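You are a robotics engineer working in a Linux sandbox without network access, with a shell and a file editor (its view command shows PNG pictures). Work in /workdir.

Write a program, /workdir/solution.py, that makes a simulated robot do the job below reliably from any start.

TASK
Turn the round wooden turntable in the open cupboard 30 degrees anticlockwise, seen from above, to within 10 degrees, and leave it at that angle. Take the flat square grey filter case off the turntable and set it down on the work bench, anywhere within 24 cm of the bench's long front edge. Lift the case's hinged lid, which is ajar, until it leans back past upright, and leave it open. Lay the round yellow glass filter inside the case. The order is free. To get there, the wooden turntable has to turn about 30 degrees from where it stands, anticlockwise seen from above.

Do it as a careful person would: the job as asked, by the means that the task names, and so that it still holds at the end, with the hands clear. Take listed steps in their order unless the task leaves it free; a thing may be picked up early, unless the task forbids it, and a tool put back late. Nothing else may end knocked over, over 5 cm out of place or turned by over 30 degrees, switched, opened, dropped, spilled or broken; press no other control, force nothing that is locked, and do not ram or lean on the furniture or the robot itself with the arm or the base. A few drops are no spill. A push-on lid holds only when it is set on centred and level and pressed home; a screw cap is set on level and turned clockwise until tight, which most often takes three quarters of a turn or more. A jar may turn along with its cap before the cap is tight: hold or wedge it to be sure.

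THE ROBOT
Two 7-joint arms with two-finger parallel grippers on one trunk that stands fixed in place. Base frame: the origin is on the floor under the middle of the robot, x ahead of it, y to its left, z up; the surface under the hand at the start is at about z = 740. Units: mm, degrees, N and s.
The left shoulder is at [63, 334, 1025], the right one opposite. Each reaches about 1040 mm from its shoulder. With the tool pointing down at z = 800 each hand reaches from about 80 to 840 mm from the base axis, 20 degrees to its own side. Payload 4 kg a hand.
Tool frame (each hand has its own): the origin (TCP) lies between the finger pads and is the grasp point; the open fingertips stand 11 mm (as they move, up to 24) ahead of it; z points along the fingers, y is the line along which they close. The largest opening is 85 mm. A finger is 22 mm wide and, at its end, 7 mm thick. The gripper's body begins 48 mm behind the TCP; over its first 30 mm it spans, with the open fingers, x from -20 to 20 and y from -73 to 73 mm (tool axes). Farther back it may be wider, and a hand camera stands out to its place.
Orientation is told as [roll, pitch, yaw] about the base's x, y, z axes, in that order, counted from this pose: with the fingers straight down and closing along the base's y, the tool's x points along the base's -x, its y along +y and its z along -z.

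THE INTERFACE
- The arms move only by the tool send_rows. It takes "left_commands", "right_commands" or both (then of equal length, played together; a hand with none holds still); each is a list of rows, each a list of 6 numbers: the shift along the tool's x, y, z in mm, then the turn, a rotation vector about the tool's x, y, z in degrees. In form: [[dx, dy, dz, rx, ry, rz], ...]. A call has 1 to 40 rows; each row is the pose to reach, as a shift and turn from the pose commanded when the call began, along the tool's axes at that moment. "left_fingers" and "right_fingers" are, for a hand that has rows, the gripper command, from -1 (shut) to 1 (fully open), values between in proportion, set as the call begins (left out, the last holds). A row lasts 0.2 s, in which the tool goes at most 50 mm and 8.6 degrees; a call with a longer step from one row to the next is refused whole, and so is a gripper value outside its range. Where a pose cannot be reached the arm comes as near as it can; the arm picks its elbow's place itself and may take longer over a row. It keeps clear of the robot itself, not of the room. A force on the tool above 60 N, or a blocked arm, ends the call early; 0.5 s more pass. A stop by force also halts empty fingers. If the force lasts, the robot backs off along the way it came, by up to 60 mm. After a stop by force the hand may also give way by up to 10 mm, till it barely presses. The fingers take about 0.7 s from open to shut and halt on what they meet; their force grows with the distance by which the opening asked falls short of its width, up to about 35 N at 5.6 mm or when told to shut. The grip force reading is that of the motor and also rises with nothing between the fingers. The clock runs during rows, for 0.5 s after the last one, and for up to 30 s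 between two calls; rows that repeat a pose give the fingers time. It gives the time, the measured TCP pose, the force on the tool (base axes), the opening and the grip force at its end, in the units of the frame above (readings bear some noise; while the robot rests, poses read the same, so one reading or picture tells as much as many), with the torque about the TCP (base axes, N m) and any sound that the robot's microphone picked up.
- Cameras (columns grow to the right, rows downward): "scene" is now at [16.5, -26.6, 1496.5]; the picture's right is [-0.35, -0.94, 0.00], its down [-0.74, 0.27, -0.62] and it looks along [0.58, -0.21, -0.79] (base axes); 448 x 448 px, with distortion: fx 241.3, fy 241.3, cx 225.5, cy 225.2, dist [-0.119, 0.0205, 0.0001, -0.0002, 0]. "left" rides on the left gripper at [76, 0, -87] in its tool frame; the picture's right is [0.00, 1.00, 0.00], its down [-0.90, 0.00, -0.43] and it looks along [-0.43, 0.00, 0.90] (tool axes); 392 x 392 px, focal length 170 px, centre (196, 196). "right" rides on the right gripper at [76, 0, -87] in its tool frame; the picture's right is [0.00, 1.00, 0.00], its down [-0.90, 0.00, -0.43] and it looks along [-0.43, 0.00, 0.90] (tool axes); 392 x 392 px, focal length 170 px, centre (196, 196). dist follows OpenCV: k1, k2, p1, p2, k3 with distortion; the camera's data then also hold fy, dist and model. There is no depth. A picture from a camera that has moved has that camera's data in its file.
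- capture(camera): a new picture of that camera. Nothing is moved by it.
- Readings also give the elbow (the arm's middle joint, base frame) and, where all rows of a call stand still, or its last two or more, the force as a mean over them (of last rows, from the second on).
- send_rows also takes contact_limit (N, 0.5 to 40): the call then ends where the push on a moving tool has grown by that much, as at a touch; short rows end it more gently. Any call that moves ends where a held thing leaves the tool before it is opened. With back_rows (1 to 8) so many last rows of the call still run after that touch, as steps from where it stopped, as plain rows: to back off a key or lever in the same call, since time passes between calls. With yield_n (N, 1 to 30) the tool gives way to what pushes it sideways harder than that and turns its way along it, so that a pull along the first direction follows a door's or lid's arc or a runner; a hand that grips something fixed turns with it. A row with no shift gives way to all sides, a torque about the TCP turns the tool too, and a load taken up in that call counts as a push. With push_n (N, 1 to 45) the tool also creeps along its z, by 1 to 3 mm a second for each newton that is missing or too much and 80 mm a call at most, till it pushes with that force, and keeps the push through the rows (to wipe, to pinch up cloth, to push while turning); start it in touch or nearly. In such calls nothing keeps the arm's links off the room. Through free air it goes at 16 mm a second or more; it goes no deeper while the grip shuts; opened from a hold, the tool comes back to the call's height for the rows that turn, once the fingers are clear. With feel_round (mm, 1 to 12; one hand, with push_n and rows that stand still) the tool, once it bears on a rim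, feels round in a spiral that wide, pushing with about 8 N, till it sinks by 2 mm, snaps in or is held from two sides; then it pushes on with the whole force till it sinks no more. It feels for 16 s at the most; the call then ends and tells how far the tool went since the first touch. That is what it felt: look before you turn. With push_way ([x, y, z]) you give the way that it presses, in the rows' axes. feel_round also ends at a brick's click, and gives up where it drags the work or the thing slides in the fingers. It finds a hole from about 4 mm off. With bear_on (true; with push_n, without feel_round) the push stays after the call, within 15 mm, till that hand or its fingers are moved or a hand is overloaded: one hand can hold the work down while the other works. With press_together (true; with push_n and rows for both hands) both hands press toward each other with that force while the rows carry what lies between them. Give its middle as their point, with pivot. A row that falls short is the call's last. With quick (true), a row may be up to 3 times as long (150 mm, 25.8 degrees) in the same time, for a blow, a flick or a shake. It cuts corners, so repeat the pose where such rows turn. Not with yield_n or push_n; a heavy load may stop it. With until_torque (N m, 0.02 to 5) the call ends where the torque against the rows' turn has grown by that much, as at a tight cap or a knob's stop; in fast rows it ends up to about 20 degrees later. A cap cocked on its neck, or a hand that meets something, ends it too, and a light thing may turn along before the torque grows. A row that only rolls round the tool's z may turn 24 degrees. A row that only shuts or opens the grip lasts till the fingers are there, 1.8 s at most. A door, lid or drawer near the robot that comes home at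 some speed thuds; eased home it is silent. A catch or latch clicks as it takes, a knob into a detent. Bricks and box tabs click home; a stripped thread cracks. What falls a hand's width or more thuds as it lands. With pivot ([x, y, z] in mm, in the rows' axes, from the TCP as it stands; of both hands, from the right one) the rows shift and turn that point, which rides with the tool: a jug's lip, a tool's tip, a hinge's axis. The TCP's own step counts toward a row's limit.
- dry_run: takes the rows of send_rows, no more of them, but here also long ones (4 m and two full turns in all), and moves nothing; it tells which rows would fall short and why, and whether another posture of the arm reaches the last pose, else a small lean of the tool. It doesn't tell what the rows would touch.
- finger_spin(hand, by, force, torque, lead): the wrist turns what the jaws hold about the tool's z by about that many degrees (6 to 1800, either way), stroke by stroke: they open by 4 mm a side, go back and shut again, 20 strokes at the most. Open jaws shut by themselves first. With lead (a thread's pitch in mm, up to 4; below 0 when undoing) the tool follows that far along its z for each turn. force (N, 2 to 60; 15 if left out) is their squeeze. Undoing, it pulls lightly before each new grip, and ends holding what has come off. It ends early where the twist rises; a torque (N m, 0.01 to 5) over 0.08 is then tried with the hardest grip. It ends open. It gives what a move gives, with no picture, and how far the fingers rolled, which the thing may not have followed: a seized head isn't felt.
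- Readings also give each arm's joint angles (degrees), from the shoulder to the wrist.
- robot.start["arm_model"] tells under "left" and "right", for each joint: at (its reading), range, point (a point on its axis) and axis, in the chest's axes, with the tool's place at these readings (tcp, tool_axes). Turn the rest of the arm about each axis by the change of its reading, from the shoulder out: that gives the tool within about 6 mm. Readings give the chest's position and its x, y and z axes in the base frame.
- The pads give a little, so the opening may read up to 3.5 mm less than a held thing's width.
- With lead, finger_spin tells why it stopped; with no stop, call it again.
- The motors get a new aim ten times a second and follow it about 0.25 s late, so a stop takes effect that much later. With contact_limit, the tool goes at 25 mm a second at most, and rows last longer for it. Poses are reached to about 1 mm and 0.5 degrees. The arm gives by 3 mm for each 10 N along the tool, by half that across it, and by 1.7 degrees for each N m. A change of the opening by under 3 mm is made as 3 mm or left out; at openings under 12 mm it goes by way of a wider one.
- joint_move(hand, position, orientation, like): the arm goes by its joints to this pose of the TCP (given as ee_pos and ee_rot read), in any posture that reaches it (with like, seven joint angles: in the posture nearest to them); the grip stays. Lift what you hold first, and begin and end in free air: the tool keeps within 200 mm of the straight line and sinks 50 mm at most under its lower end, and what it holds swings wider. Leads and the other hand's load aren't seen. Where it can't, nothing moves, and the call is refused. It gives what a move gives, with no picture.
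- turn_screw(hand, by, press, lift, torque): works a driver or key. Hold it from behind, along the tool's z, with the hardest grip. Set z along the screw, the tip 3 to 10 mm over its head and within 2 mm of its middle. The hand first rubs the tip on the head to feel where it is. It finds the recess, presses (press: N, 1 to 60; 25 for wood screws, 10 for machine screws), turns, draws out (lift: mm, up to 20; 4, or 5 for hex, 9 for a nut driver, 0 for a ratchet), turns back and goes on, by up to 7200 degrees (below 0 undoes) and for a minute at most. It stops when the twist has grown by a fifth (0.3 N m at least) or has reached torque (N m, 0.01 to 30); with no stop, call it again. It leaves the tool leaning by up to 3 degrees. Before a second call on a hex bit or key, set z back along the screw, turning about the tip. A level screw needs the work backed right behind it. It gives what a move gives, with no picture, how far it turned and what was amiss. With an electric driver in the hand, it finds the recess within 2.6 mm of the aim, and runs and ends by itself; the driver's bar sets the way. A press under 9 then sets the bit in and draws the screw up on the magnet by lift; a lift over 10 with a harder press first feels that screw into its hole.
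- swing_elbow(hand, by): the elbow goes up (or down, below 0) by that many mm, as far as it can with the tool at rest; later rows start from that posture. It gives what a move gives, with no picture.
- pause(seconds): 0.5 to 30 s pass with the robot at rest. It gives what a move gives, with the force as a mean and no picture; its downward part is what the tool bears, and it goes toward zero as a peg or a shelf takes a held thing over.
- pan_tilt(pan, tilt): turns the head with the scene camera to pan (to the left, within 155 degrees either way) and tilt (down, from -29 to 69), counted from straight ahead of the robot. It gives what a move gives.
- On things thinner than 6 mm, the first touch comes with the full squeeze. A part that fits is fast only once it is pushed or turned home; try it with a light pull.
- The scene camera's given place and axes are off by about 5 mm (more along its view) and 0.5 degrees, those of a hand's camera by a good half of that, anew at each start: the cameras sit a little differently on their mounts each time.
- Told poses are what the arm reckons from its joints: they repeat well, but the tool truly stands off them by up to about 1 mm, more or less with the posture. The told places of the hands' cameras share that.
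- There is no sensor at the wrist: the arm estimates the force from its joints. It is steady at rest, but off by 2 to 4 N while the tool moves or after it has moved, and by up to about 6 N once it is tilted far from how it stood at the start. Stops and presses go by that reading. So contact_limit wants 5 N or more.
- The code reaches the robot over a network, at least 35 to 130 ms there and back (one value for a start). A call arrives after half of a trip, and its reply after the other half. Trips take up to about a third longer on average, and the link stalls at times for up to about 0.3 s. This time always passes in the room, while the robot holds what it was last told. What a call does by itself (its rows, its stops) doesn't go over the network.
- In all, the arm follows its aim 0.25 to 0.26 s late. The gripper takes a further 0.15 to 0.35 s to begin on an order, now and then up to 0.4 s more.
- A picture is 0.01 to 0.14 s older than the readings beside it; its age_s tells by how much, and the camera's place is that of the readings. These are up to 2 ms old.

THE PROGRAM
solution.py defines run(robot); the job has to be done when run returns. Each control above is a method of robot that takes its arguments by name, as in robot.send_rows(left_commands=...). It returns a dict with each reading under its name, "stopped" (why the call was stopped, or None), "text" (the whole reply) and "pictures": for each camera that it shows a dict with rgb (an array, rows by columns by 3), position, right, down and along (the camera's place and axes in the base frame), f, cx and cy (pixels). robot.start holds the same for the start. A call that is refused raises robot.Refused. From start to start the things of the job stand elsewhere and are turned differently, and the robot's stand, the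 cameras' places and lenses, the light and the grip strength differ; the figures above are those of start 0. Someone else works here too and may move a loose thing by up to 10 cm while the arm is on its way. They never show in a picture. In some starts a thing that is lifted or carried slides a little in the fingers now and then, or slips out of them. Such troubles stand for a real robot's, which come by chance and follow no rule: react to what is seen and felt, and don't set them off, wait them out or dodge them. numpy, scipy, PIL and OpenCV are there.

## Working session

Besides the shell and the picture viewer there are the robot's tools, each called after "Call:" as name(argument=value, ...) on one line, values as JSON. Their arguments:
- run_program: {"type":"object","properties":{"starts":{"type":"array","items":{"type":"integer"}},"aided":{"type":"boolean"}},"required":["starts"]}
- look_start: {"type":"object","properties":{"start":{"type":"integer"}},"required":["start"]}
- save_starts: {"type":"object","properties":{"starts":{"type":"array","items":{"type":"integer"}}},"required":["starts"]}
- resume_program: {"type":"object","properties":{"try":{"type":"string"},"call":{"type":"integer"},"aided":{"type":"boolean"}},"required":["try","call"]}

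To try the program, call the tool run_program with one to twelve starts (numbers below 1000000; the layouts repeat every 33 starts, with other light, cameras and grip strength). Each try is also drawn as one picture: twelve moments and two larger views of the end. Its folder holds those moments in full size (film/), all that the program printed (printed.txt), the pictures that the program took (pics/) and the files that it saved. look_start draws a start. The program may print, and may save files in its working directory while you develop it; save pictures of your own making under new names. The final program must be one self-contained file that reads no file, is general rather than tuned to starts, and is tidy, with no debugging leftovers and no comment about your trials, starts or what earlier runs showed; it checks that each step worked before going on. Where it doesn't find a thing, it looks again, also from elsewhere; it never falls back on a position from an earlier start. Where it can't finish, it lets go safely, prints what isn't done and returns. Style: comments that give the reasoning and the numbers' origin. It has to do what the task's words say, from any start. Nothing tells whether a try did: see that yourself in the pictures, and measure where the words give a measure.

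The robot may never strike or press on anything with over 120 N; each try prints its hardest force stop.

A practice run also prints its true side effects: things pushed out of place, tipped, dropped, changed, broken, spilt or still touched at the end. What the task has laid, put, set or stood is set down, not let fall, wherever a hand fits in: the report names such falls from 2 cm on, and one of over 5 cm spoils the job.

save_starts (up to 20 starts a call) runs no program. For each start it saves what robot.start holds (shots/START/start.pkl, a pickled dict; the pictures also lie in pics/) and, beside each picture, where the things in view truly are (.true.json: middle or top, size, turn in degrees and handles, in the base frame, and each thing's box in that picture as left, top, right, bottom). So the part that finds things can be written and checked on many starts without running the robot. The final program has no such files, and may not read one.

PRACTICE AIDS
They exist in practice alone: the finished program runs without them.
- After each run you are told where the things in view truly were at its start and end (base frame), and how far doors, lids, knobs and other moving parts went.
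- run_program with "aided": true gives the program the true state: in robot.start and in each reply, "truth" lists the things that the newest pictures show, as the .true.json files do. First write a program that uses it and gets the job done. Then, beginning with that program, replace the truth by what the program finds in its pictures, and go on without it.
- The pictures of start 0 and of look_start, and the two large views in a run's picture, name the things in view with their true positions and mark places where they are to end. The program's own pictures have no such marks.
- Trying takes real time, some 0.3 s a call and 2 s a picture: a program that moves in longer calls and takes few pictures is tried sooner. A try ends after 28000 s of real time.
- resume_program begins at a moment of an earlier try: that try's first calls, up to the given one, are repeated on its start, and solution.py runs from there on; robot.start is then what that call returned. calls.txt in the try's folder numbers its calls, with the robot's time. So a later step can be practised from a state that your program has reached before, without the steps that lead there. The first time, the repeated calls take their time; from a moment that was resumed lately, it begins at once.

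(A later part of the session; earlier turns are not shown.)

```bash
cd /workdir; for D in $(ls -d runs/008*); do echo $D; grep -E "^   TT" $D/log.txt | sed -E 's/.*case (\[\[[^]]*\][^]]*\]|None) lid (\[[0-9.]*|None).* F (.*)/\1 \2 \3/; s/\.0//g; s/[][,]//g' | uniq | tr '\n' '|'; echo; grep -E "stop [a-z]|Error" $D/log.txt | grep -v "changed by as much" | sed -E 's/ r \[.* gap/ gap/; s/ q \[.*stop / /'; done
```

```text
runs/008_start10
792 -85 990 -106 0 24.6 252 169 743 0|791 -87 990 -105 0 24.6 252 169 743 0|792 -87 1011 -105 1 24.5 252 169 743 0|670 -160 800 -70 0 24.5 252 169 743 0|330 -132 759 5 0 24.5 252 169 743 0|331 -130 747 5 0 24.5 252 169 743 0|331 -131 747 5 0 23.8 252 169 743 0|332 -132 747 4 0 59.5 252 169 743 0|331 -132 747 5 0 90.3 252 169 743 0|332 -132 747 5 0 104.9 252 169 743 0|330 -132 747 5 0 120.3 252 169 743 0|330 -133 747 5 0 120.1 252 169 743 0|330 -133 747 5 0 120.1 315 157 743 0|330 -133 747 5 0 120.1 330 157 744 0|330 -133 747 5 0 120.1 330 157 782 0|330 -133 747 5 0 120.1 331 157 882 0|330 -133 747 5 0 120.1 338 -37 882 0|330 -133 747 5 0 120.1 340 -50 865 0|
AssertionError: 48
runs/008_start11
793 -184 992 -106 1 24.6 282 70 743 0|792 -187 990 -105 0 24.5 282 70 743 0|792 -187 1010 -105 0 24.5 282 70 743 0|670 -259 800 -70 0 24.5 282 70 743 0|330 -230 759 5 0 24.5 282 70 743 0|329 -229 747 5 0 24.5 282 70 743 0|329 -229 747 5 0 23.7 282 70 743 0|331 -231 747 5 0 59.5 282 70 743 0|330 -230 747 5 0 90.1 282 70 743 0|330 -232 747 5 0 105.4 282 70 743 0|330 -231 747 5 0 120.4 282 70 743 0|330 -231 747 5 0 120.6 282 70 743 0|330 -231 747 5 0 120.6 282 69 744 0|330 -231 747 5 0 120.6 281 70 782 0|330 -231 747 5 0 120.6 282 69 882 0|330 -231 747 5 0 120.6 318 -158 881 1|330 -231 747 5 0 120.6 318 -161 878 1|
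AssertionError: 52
runs/008_start12
842 -185 990 -106 0 24.6 374 47 743 0|842 -186 1010 -106 0 24.6 374 47 743 0|721 -261 800 -70 0 24.5 374 47 743 0|380 -231 759 5 0 24.5 374 47 743 0|380 -230 747 5 0 24.5 374 47 743 0|380 -230 747 5 0 23.8 374 47 743 0|380 -230 747 5 0 59.5 374 47 743 0|380 -231 747 5 0 90.1 374 47 743 0|379 -232 747 5 0 105.2 374 47 743 0|381 -232 747 5 0 120.1 374 47 743 0|381 -232 747 5 0 120.1 418 11 743 0|381 -232 747 5 0 120.1 435 -8 744 0|381 -232 747 5 0 120.1 435 -8 743 0|
grip left t 82.0 p [421.0, 8.9, 770.7] gap 0.0 18.4 stopped in row 1 (left hand): the held thing left the tool; the commanded pose is now the measured one 
path left t 82.8 p [419.7, 9.8, 790.7] gap 0.0 21.1 stopped in row 3 (left hand): the held thing left the tool; the commanded pose is now the measured one 
AssertionError: 52
runs/008_start3
843 -135 992 -106 1 24.6 336 115 743 0|841 -137 990 -104 0 24.5 336 115 743 0|841 -138 1010 -104 0 24.5 336 115 743 0|720 -209 800 -70 0 24.5 336 115 743 0|381 -183 758 5 1 24.5 336 115 743 0|381 -182 747 5 0 24.5 336 115 743 0|381 -182 747 5 0 23.8 336 115 743 0|381 -182 747 5 0 59.6 336 115 743 0|381 -183 747 5 0 90.1 336 115 743 0|380 -184 748 5 1 105.2 336 115 743 0|378 -184 747 5 0 120.3 336 115 743 0|378 -184 747 5 0 120.1 336 115 743 0|378 -184 747 5 0 120.1 336 116 744 0|378 -184 747 5 0 120.1 336 114 783 0|378 -184 747 5 0 120.1 336 115 882 0|378 -184 747 5 0 120.1 367 -110 883 0|378 -184 747 5 0 120.1 367 -112 880 0|
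AssertionError: 52
runs/008_start4
842 -186 990 -105 0 24.6 414 63 743 0|842 -185 990 -106 0 24.6 414 63 743 0|842 -186 1010 -106 1 24.6 414 63 743 0|721 -261 800 -70 1 24.5 414 63 743 0|381 -231 759 5 0 24.5 414 63 743 0|380 -230 747 5 0 24.5 414 63 743 0|380 -231 747 5 0 23.4 414 63 743 0|382 -232 747 5 0 59.3 414 63 743 0|381 -232 748 5 1 89.6 414 63 743 0|381 -233 747 5 0 105.3 414 63 743 0|380 -233 747 5 0 120.6 414 63 743 0|380 -233 747 5 0 120.5 414 63 743 0|380 -233 747 5 0 120.5 369 90 743 0|380 -233 747 5 0 120.5 370 91 744 0|380 -233 747 5 0 120.5 369 91 782 0|380 -233 747 5 0 120.5 370 91 883 0|380 -233 747 5 0 120.5 379 -155 882 0|
AssertionError: 54
runs/008_start5
793 -135 992 -105 1 24.6 313 110 743 0|791 -137 990 -105 0 24.5 313 110 743 0|793 -136 1010 -105 0 24.5 313 110 743 0|671 -209 799 -70 1 24.5 313 110 743 0|329 -181 757 5 0 24.5 313 110 743 0|329 -180 747 5 0 24.5 313 110 743 0|329 -180 747 5 0 24 313 110 743 0|331 -181 747 5 0 59.7 313 110 743 0|330 -181 747 5 0 90.2 313 110 743 0|331 -181 747 5 0 105.4 313 110 743 0|330 -181 748 5 1 120.5 313 110 743 0|329 -181 747 5 0 120.1 313 110 743 0|329 -181 747 5 0 120.1 313 110 744 0|329 -181 747 5 0 120.1 314 110 784 0|329 -181 747 5 0 120.1 313 110 884 0|329 -181 747 5 0 120.1 324 -103 883 0|329 -181 747 5 0 120.1 325 -104 881 0|
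AssertionError: 53
runs/008_start6
793 -134 991 -106 0 24.6 286 96 743 0|791 -137 990 -104 0 24.5 286 96 743 0|792 -137 1010 -104 0 24.5 286 96 743 0|669 -211 800 -70 0 24.5 286 96 743 0|329 -183 759 5 0 24.5 286 96 743 0|328 -182 747 5 0 24.3 286 96 743 0|328 -182 747 5 0 23.2 286 96 743 0|329 -184 747 5 0 59.7 286 96 743 0|328 -183 747 5 0 90.2 286 96 743 0|329 -183 747 5 0 105.3 286 96 743 0|327 -183 747 5 0 120 286 96 743 0|327 -183 747 5 0 119.9 286 96 743 0|327 -183 747 5 0 119.9 286 96 744 0|327 -183 747 5 0 119.9 287 96 782 0|327 -183 747 5 0 119.9 287 96 881 0|327 -183 747 5 0 119.9 315 -107 881 0|327 -183 747 5 0 119.9 316 -108 880 0|
AssertionError: 53
runs/008_start7
792 -185 990 -106 0 24.6 346 39 743 0|792 -186 990 -105 0 24.6 346 39 743 0|794 -186 1011 -105 0 24.6 346 39 743 0|672 -259 801 -70 0 24.5 346 39 743 0|330 -231 759 5 1 24.5 346 39 743 0|326 -230 747 5 0 24.5 346 39 743 0|326 -230 747 5 0 23.9 346 39 743 0|327 -231 747 5 0 59.4 346 39 743 0|327 -231 747 5 0 90.3 346 39 743 0|326 -231 747 5 0 104.9 346 39 743 0|327 -230 747 5 0 120.5 346 39 743 0|326 -231 747 5 0 120.3 346 39 743 0|326 -231 747 5 0 120.3 308 15 743 0|326 -231 747 5 0 120.3 292 1 744 0|326 -231 747 5 0 120.3 291 1 743 0|
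path left t 84.3 p [306.6, 15.2, 789.4] gap 0.0 28.5 stopped in row 3 (left hand): the held thing left the tool; the commanded pose is now the measured one 
AssertionError: 48
runs/008_start8
793 -134 990 -106 0 24.6 260 101 743 0|794 -136 1009 -106 0 24.5 260 101 743 0|671 -211 799 -70 3 24.5 260 101 743 0|329 -180 758 5 4 24.5 260 101 743 0|330 -179 747 5 0 24.4 260 101 743 0|330 -179 747 5 0 23.8 260 101 743 0|331 -179 747 5 0 59.4 260 101 743 0|330 -181 747 5 0 90.3 260 101 743 0|330 -182 747 5 0 105.6 260 101 743 0|330 -182 747 5 0 120.6 260 101 743 0|330 -182 747 5 0 120.5 260 101 743 0|330 -182 747 5 0 120.5 260 101 744 0|330 -182 747 5 0 120.5 259 101 782 0|330 -182 747 5 0 120.5 260 102 883 0|330 -182 747 5 0 120.5 313 -112 882 0|330 -182 747 5 0 120.5 313 -113 879 0|
AssertionError: 52
runs/008_start9
793 -85 990 -106 0 24.6 285 156 743 0|792 -87 990 -105 0 24.6 285 156 743 0|792 -87 1010 -105 0 24.6 285 156 743 0|669 -160 800 -70 0 24.5 285 156 743 0|329 -131 760 5 0 24.5 285 156 743 0|330 -130 747 5 0 24.5 285 156 743 0|330 -130 747 5 0 24.3 285 156 743 0|331 -130 747 5 0 59.4 285 156 743 0|330 -131 747 5 0 90.4 285 156 743 0|329 -131 747 5 0 105 285 156 743 0|330 -131 747 5 0 120.2 285 156 743 0|330 -131 747 5 0 120.6 285 156 743 0|330 -131 747 5 0 120.6 285 155 744 0|330 -131 747 5 0 120.6 285 159 743 0|
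path left t 81.8 p [285.0, 156.2, 800.8] gap 52.4 0.1 stopped in row 4 (left hand): the held thing left the tool; the commanded pose is now the measured one 
AssertionError: 53
```

```bash
cd /workdir && ls && ls dev runs && cat dev/lib0.py && cat dev/e5.py
```

```text
dev
pics
runs
shots
solution.py
start0
tab.py
v
dev:
cam.py
e1.py
e2.py
e3.py
e4.py
e5.py
kin.py
last.sh
lib0.py
mimic.py
mont.py
scan.py

runs:
003_start0
004_start0
005_start0
006_start0
007_start1
007_start2
007_start23
008_start10
008_start11
008_start12
008_start3
008_start4
008_start5
008_start6
008_start7
008_start8
008_start9
import numpy as np, cv2, pickle
from scipy.spatial.transform import Rotation as Rot
R0=np.diag([-1.,1.,-1.])
def unit(v):
    v=np.asarray(v,float); return v/np.linalg.norm(v)
def rot_of(rpy): return Rot.from_euler('xyz',rpy,degrees=True).as_matrix()@R0
def rpy_of(R): return Rot.from_matrix(R@R0.T).as_euler('xyz',degrees=True)
def turn(axis,deg): return Rot.from_rotvec(unit(axis)*np.radians(deg)).as_matrix()
def heading(a): return np.array([np.cos(np.radians(a)),np.sin(np.radians(a)),0.])
UP=np.array([0,0,1.])
def frame(z,x):
    z=unit(z); x=np.asarray(x,float); x=unit(x-z*(x@z)); return np.column_stack([x,np.cross(z,x),z])
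def aim(az,dip,roll=0):
    "fingers toward azimuth az, dipping by dip; camera on top for roll 0"
    h=heading(az); c,s=np.cos(np.radians(dip)),np.sin(np.radians(dip))
    return frame(c*h-s*UP, s*h+c*UP)@turn([0,0,1],roll)
class Bot:
    def __init__(s,robot):
        s.r=robot; s.last=dict(robot.start); s.n=0; s.log=[]
    def upd(s,d):
        s.last.update(d); return d
    def pose(s,h): return np.array(s.last[h+'_ee_pos'],float), rot_of(s.last[h+'_ee_rot'])
    def say(s,h,tag=''):
        L=s.last
        print(tag,h,'t',L['clock'],'p',L[h+'_ee_pos'],'r',L[h+'_ee_rot'],'F',L[h+'_wrist_force'],'T',L[h+'_torque'],'gap',L[h+'_finger_gap'],L[h+'_grasp_force'],'q',L[h+'_joint angles'],'el',L[h+'_elbow'],'stop',L['stopped'], L.get('sound',''))
    def rows(s,h,way,step=40,ang=8):
        p0,R0_=s.pose(h); p,R=p0,R0_; out=[]
        for q,Q in way:
            q=p if q is None else np.asarray(q,float); Q=R if Q is None else Q
            rv=Rot.from_matrix(R.T@Q).as_rotvec()
            n=int(max(1,np.ceil(np.linalg.norm(q-p)/step),np.ceil(np.degrees(np.linalg.norm(rv))/ang)))
            for i in range(1,n+1):
                pi=p+(q-p)*i/n; Ri=R@Rot.from_rotvec(rv*i/n).as_matrix()
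                out.append([*(R0_.T@(pi-p0)),*Rot.from_matrix(R0_.T@Ri).as_rotvec(degrees=True)])
            p,R=q,Q
        return [[float(x) for x in r] for r in out]
    def path(s,h,way,step=40,ang=8,grip=None,**kw):
        rows=s.rows(h,way,step,ang)
        assert len(rows)<=40,len(rows)
        a={h+'_commands':rows,**kw}
        if grip is not None: a[h+'_fingers']=float(grip/42.5-1)
        d=s.upd(s.r.send_rows(**a)); s.say(h,'path'); return d
    def go(s,h,p=None,R=None,**kw): return s.path(h,[(p,R)],**kw)
    def grip(s,h,g,n=1):
        d=s.upd(s.r.send_rows(**{h+'_commands':[[0.]*6]*n,h+'_fingers':float(g/42.5-1)})); s.say(h,'grip'); return d
    def jm(s,h,p,R,like=None):
        a=dict(hand=h,position=[float(x) for x in p],orientation=[float(x) for x in rpy_of(R)])
        if like is not None: a['like']=[float(x) for x in like]
        d=s.upd(s.r.joint_move(**a)); s.say(h,'jm'); return d
    def pic(s,c):
        d=s.r.capture(camera=c); s.last.update({k:v for k,v in d.items() if k in('truth',)})
        return d
    def truth(s,c=None):
        if c: s.pic(c)
        T=s.last.get('truth'); 
        if isinstance(T,dict): T=T.get('things',T)
        return {t['name']+('_top' if 'top' in t else ''):t for t in T}
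def st(b,c='right'):
    T=b.truth(c)
    g=lambda n,*k:[T[n].get(a) for a in k] if n in T else None
    print('   TT',g('wooden turntable','centre','now'),'case',g('grey filter case','centre','yaw','tilt'),'lid',g('grey filter case lid','now','pivot','axis'),'F',g('yellow filter','centre','tilt'))
    return T
def case_of(T):
    c=np.array(T['grey filter case_top']['top'])-3*UP; return c,T['grey filter case']['yaw']-90
def run(robot):
    b=Bot(robot); T=b.truth()
    C=np.array(T['wooden turntable']['centre']); E0=np.array(T['bench front strip_top']['top']); F=np.array(T['yellow filter']['centre'])
    b.go('left',[300,380,1200])
    b.jm('right',C+heading(175)*230,aim(-15,0,-90),like=[20,60,-20,110,-45,-90,110])
    b.go('right',C+heading(175)*163,grip=45,step=20)
    b.grip('right',0)
    b.path('right',[(C+heading(175+a)*163,aim(-15+a,0,-90)) for a in range(2,31,2)]); st(b)
    b.grip('right',45)
    p,R=b.pose('right'); b.go('right',p-R[:,2]*80)
    b.jm('right',C+[-230,20,100],aim(0,30),like=[15,35,-15,100,-70,-30,60]); T=st(b)
    for k in range(2):
        c,fr=case_of(T); dip=35
        az=min([fr+180,fr+90,fr-90],key=lambda a:abs((a+180)%360-180)); front=az==fr+180; az=(az+180)%360-180
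        lat=heading(az-90) if front else heading(fr)
        Ed=c+lat*45.5-heading(az)*44+UP*14
        def at(dip,cl,depth):
            R=aim(az,dip); return Ed+R[:,0]*(11+cl)+R[:,2]*(depth-24),R
        d0=35 if front else 20
        b.go('right',*at(d0,5,-50),grip=18 if front else 14); T=st(b)
    b.go('right',*at(d0,4.5,23),step=10)
    if not front: st(b); b.go('right',*at(35,4.5,23),ang=3); st(b)
    b.grip('right',0)
    p,R=at(35,4.5,23); rel=R.T@(c-p)
    b.go('right',p+UP*20,R,step=5); st(b)
    def W(c,az): R=aim(az,35); return c-R@rel,R
    b.go('right',*W(C+[-240,0,30],10),step=20,ang=4)
    b.go('right',*W(C+[-240,-20,-180],20),step=20,ang=4); st(b)
    b.upd(robot.swing_elbow(hand='right',by=150)); b.say('right','elbow')
    b.path('right',[W(C+[-370,-30,-190],55),W(E0+[70,-210,40],85),W(E0+[15,-180,12],95)],step=20,ang=4); st(b)
    b.go('right',*W(E0+[15,-180,-4],95),contact_limit=5,step=3)
    b.grip('right',18)
    if not front:
        p,R=b.pose('right'); Q=aim(95,20); piv=p-15.5*R[:,0]+R[:,2]; b.go('right',piv+15.5*Q[:,0]-Q[:,2],Q,ang=3)
    p,R=b.pose('right'); b.go('right',p-R[:,2]*80,step=15); T=st(b)
    if not front: return
    c,fr=case_of(T); H=c-heading(fr)*48+UP*15+heading(fr+90)*30; a0=T['grey filter case lid']['now']
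    def lid(a,r): 
        R=aim(fr+180,a,-90); return H-R[:,2]*r,R
    b.go('right',*lid(a0,160),grip=24); st(b)
    b.go('right',*lid(a0,95),step=10)
    b.grip('right',0); st(b)
    for a0,a1 in ((24,60),(60,90),(90,105),(105,120)):
        b.path('right',[lid(a,95) for a in range(a0+3,a1+1,3)]); st(b)
    b.grip('right',24); b.go('right',*lid(120,160),step=15); st(b)
```

```bash
cd /workdir && cat dev/kin.py dev/cam.py dev/mimic.py dev/scan.py dev/mont.py dev/last.sh; sed -n '/filter/,$p' solution.py | tail -80
```

```text
import pickle,numpy as np
from lib0 import *
from scipy.optimize import least_squares
S=pickle.load(open('/workdir/shots/0/start.pkl','rb')); AM=S['arm_model']; CH=np.array(S['chest position'])
def fk(h,q):
    m=AM[h]; R=np.eye(3); t=np.zeros(3); pts=[]
    for i in range(7):
        p=np.array(m['point'][i]); pts.append(R@p+t+CH)
        Q=turn(m['axis'][i],q[i]-m['at'][i]); t=R@(p-Q@p)+t; R=R@Q
    return R@np.array(m['tcp'])+t+CH, R@np.array(m['tool_axes']).T, np.array(pts)
def ik(h,p,R,seed,w=0.02):
    lim=np.array(AM[h]['range'])
    def f(q):
        a,B,_=fk(h,q); return np.r_[a-p,5*Rot.from_matrix(B.T@R).as_rotvec(degrees=True),w*(q-seed)]
    r=least_squares(f,np.clip(seed,lim[:,0]+1,lim[:,1]-1),bounds=(lim[:,0],lim[:,1]))
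    return r.x,np.linalg.norm(r.fun[:6])
if __name__=='__main__':
    np.set_printoptions(precision=0,suppress=True,linewidth=200)
    for h,y in (('right',-190),('left',-190)):
      for roll in (0,90,-90):
        for p,az,dip in [([560,y,1080],0,25),([690,y+30,973],-15,0),([755,y+15,973],-15,0),([770,y-65,973],15,0),([760,y+60,1040],-15,25),([790,y,1040],40,25)]:
            q,e=ik(h,np.array(p),aim(az,dip,roll),np.array([25,10,0,120,0,-40,-30.+roll]))
            print(h,roll,p,az,dip,q,round(e,1),fk(h,q)[2][3])
import json,numpy as np,cv2
from PIL import Image
def load(f):
    c=json.load(open(f.replace('.png','.json'))); c={k:(np.array(v,float) if isinstance(v,list) else v) for k,v in c.items()}; c['rgb']=np.array(Image.open(f).convert('RGB')); return c
def ray(c,u,v):
    if 'dist' in c:
        K=np.array([[c['f'],0,c['cx']],[0,c['fy'],c['cy']],[0,0,1]]); x,y=cv2.undistortPoints(np.array([[[u,v]]],float),K,c['dist'])[0,0]
    else: x,y=(u-c['cx'])/c['f'],(v-c['cy'])/c['f']
    return x*c['right']+y*c['down']+c['along']
def hit(c,u,v,ax,val):
    d=ray(c,u,v); return c['position']+d*(val-c['position'][ax])/d[ax]
def tri(*obs):
    A=np.zeros((3,3));b=np.zeros(3)
    for c,u,v in obs:
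        d=ray(c,u,v);d/=np.linalg.norm(d);M=np.eye(3)-np.outer(d,d);A+=M;b+=M@c['position']
    return np.linalg.solve(A,b)
def proj(c,P):
    Q=(np.atleast_2d(P)-c['position'])@np.array([c['right'],c['down'],c['along']]).T
    x,y=Q[:,0]/Q[:,2],Q[:,1]/Q[:,2]
    if 'dist' in c:
        r=x*x+y*y;k=c['dist'];s=1+k[0]*r+k[1]*r*r;x,y=x*s,y*s
    return np.c_[c['cx']+c['f']*x,c['cy']+c.get('fy',c['f'])*y]
from kin import *
import re,glob,json
np.set_printoptions(precision=0,suppress=True,linewidth=200)
def jac(h,q):
    m=AM[h]; R=np.eye(3); t=np.zeros(3); P=[];A=[]
    for i in range(7):
        p=np.array(m['point'][i]); P.append(R@p+t+CH); A.append(R@unit(m['axis'][i]))
        Q=turn(m['axis'][i],q[i]-m['at'][i]); t=R@(p-Q@p)+t; R=R@Q
    x=R@np.array(m['tcp'])+t+CH; A=np.array(A)
    return x,R@np.array(m['tool_axes']).T,np.vstack([np.cross(A,(x-np.array(P))/1000).T,A.T])
def follow(h,q,q1,W):
    p0,Ra,_=jac(h,q); p1,Rb,_=jac(h,q1); rv=Rot.from_matrix(Rb@Ra.T).as_rotvec(); q=q.copy(); lim=np.array(AM[h]['range'])
    for s in list(np.linspace(0,1,40))+[1,1]:
        x,R,J=jac(h,q); e=np.r_[(p0+(p1-p0)*s-x)/1000,Rot.from_matrix(Rot.from_rotvec(rv*s).as_matrix()@Ra@R.T).as_rotvec()]
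        q=np.clip(q+np.degrees(W*(J.T@np.linalg.solve((J*W)@J.T+1e-5*np.eye(6),e))),lim[:,0],lim[:,1])
    return q
pairs=[]
for f in glob.glob('../runs/007*/log.txt')+glob.glob('../runs/00[3-6]*/printed.txt'):
    last={}
    for l in open(f):
        m=re.match(r'(\w+) (left|right) t .* q (\[[^]]*\])',l)
        if m:
            q=np.array(json.loads(m[3]))
            if m[1]=='path' and m[2] in last and abs(q-last[m[2]]).max()>25: pairs.append((m[2],last[m[2]],q))
            last[m[2]]=q
for h,a,b in pairs: print(h,a,b,follow(h,a,b,np.ones(7))-b)
from kin import *
np.set_printoptions(precision=0,suppress=True,linewidth=200)
def ikp(h,p,R,seed,swivel):
    lim=np.array(AM[h]['range']); sh=fk(h,seed)[2][1]; w=p-309.5*R[:,2]; d=np.linalg.norm(w-sh); a=(w-sh)/d
    l=(d*d+420.8**2-314.4**2)/(2*d); r=np.sqrt(max(420.8**2-l*l,0)); e=sh+a*l+r*turn(a,swivel)@unit(UP-a*a[2])
    def f(q):
        x,B,P=fk(h,q); return np.r_[x-p,5*Rot.from_matrix(B.T@R).as_rotvec(degrees=True),.05*(P[3]-e),.001*(q-seed)]
    r=least_squares(f,np.clip(seed,lim[:,0]+1,lim[:,1]-1),bounds=(lim[:,0],lim[:,1]))
    return r.x,np.linalg.norm(r.fun[:6])
if __name__=='__main__':
  for sw in (0,35):
    for p,az,dip in [([790,-130,1000],-30,35),([790,-130,1000],0,35),([790,-130,1000],30,35),([660,-200,1020],0,35),([640,-220,800],0,35),([640,-220,800],30,35),([500,-220,800],30,35),([500,-220,800],60,35),([330,-150,760],90,35),([330,-150,760],110,35),([330,-150,760],135,35),([330,-200,760],100,35),([330,250,760],60,35),([330,250,760],90,35),([330,-150,800],180,90),([330,100,800],180,90),([330,100,800],90,90)]:
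        q,e=ikp('right',np.array(p),aim(az,dip),np.array([0,50,-30,110,-60,-50,50.]),sw)
        print(sw,p,az,dip,q,round(e,1),fk('right',q)[2][3])
import sys
from PIL import Image, ImageDraw
out,scale,cols=sys.argv[1],float(sys.argv[2]),int(sys.argv[3]); fs=sys.argv[4:]
ims=[Image.open(f).convert('RGB') for f in fs]
w=int(max(i.width for i in ims)*scale);h=int(max(i.height for i in ims)*scale)
W=Image.new('RGB',(w*cols,h*((len(ims)+cols-1)//cols)))
for k,(i,f) in enumerate(zip(ims,fs)):
    j=i.resize((int(i.width*scale),int(i.height*scale)),Image.LANCZOS); ImageDraw.Draw(j).text((3,3),f[-40:],fill=(0,255,0))
    W.paste(j,(w*(k%cols),h*(k//cols)))
W.save(out)
cd /workdir; D=$(ls -d runs/*|tail -${1:-1}|head -1); echo $D; cut -c1-260 $D/printed.txt; python3 dev/mont.py v/a.png 1.0 5 $(ls $D/pics/*.png | tail -n +4); date
    print('   TT',g('wooden turntable','centre','now'),'case',g('grey filter case','centre','yaw','tilt'),'lid',g('grey filter case lid','now','pivot','axis'),'F',g('yellow filter','centre','tilt'))
    return T
def case_of(T):
    c=np.array(T['grey filter case_top']['top'])-3*UP; return c,T['grey filter case']['yaw']-90
def run(robot):
    b=Bot(robot); T=b.truth()
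    C=np.array(T['wooden turntable']['centre']); E0=np.array(T['bench front strip_top']['top']); F=np.array(T['yellow filter']['centre'])
    b.go('left',[300,380,1200])
    b.jm('right',C+heading(175)*230,aim(-15,0,-90),like=[20,60,-20,110,-45,-90,110])
    b.go('right',C+heading(175)*163,grip=45,step=20)
    b.grip('right',0)
    b.path('right',[(C+heading(175+a)*163,aim(-15+a,0,-90)) for a in range(2,31,2)]); st(b)
    b.grip('right',45)
    p,R=b.pose('right'); b.go('right',p-R[:,2]*80)
    b.jm('right',C+[-230,20,100],aim(0,30),like=[15,35,-15,100,-70,-30,60]); T=st(b)
    for k in range(2):
        c,fr=case_of(T); dip=35
        az=min([fr+180,fr+90,fr-90],key=lambda a:abs((a+180)%360-180)); front=az==fr+180; az=(az+180)%360-180
        lat=heading(az-90) if front else heading(fr)
        Ed=c+lat*45.5-heading(az)*44+UP*14
        def at(dip,cl,depth):
            R=aim(az,dip); return Ed+R[:,0]*(11+cl)+R[:,2]*(depth-24),R
        d0=35 if front else 20
        b.go('right',*at(d0,5,-50),grip=18 if front else 14); T=st(b)
    b.go('right',*at(d0,4.5,23),step=10)
    if not front: st(b); b.go('right',*at(35,4.5,23),ang=3); st(b)
    b.grip('right',0)
    p,R=at(35,4.5,23); rel=R.T@(c-p)
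    b.go('right',p+UP*20,R,step=5); st(b)
    def W(c,az): R=aim(az,35); return c-R@rel,R
    b.go('right',*W(C+[-240,0,30],10),step=20,ang=4)
    b.go('right',*W(C+[-240,-20,-180],20),step=20,ang=4); st(b)
    b.upd(robot.swing_elbow(hand='right',by=150)); b.say('right','elbow')
    b.path('right',[W(C+[-370,-30,-190],55),W(E0+[70,-210,40],85),W(E0+[15,-180,12],95)],step=20,ang=4); st(b)
    b.go('right',*W(E0+[15,-180,-4],95),contact_limit=5,step=3)
    b.grip('right',18)
    if not front:
        p,R=b.pose('right'); Q=aim(95,20); piv=p-15.5*R[:,0]+R[:,2]; b.go('right',piv+15.5*Q[:,0]-Q[:,2],Q,ang=3)
    p,R=b.pose('right'); b.go('right',p-R[:,2]*80,step=15); T=st(b)
    if not front: return
    c,fr=case_of(T); H=c-heading(fr)*48+UP*15+heading(fr+90)*30; a0=T['grey filter case lid']['now']
    def lid(a,r): 
        R=aim(fr+180,a,-90); return H-R[:,2]*r,R
    b.go('right',*lid(a0,160),grip=24); st(b)
    b.go('right',*lid(a0,95),step=10)
    b.grip('right',0); st(b)
    for a0,a1 in ((24,60),(60,90),(90,105),(105,120)):
        b.path('right',[lid(a,95) for a in range(a0+3,a1+1,3)]); st(b)
    b.grip('right',24); b.go('right',*lid(120,160),step=15); st(b)
    b.go('right',b.pose('right')[0]+[0,-150,200],aim(95,90,-90))
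    T=st(b,'scene')
    for k in range(2):
        F=np.array(T['yellow filter']['centre']); b.go('left',F+[0,0,150 if k==0 else 60],R0); T=st(b,'left')
    F=np.array(T['yellow filter']['centre'])
    b.go('left',[F[0],F[1],740+20.5],step=10); b.grip('left',0); st(b,'left')
    b.go('left',[F[0],F[1],740+60],step=10); T=st(b,'left')
    c,fr=case_of(T); R=frame(-UP,heading(fr-45))
    b.go('left',[F[0],F[1],740+160],step=20); st(b,'left')
    b.go('left',c+[0,0,160],R,step=20); T=st(b,'left'); c,fr=case_of(T)
    b.go('left',c+[0,0,50],step=20); st(b,'left')
    b.go('left',c+[0,0,20],step=3,contact_limit=5); b.grip('left',69); b.go('left',c+[0,0,150],step=15); st(b,'left')

_run=run
def run(robot):
    import io,contextlib,traceback
    f=open('log.txt','w')
    with contextlib.redirect_stdout(f):
        try: _run(robot)
        except Exception: traceback.print_exc(file=f)
    f.close()
```

```bash
cd /workdir && ls runs/006_start0 runs/006_start0/pics runs/008_start3/pics && python3 dev/mont.py v/a.png 1.0 5 $(ls runs/008_start3/pics/*.png | head -20)
```

```text
runs/006_start0:
calls.txt
film
film.png
pics
printed.txt
solution.py

runs/006_start0/pics:
000_left.json
000_left.png
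000_right.json
000_right.png
000_scene.json
000_scene.png
012_right.json
012_right.png
014_right.json
014_right.png
016_right.json
016_right.png
019_right.json
019_right.png
021_right.json
021_right.png
023_right.json
023_right.png
025_right.json
025_right.png
028_right.json
028_right.png
031_right.json
031_right.png
033_right.json
033_right.png
035_right.json
035_right.png
038_right.json
038_right.png
041_right.json
041_right.png
044_right.json
044_right.png
046_right.json
046_right.png
048_right.json
048_right.png
051_right.json
051_right.png
053_right.json
053_right.png

runs/008_start3/pics:
000_left.json
000_left.png
000_right.json
000_right.png
000_scene.json
000_scene.png
008_right.json
008_right.png
013_right.json
013_right.png
015_right.json
015_right.png
017_right.json
017_right.png
022_right.json
022_right.png
026_right.json
026_right.png
030_right.json
030_right.png
035_right.json
035_right.png
037_right.json
037_right.png
041_right.json
041_right.png
043_right.json
043_right.png
046_right.json
046_right.png
048_right.json
048_right.png
050_right.json
050_right.png
054_right.json
054_right.png
056_scene.json
056_scene.png
058_left.json
058_left.png
061_left.json
061_left.png
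064_left.json
064_left.png
067_left.json
067_left.png
069_left.json
069_left.png
072_left.json
072_left.png
074_left.json
074_left.png
```

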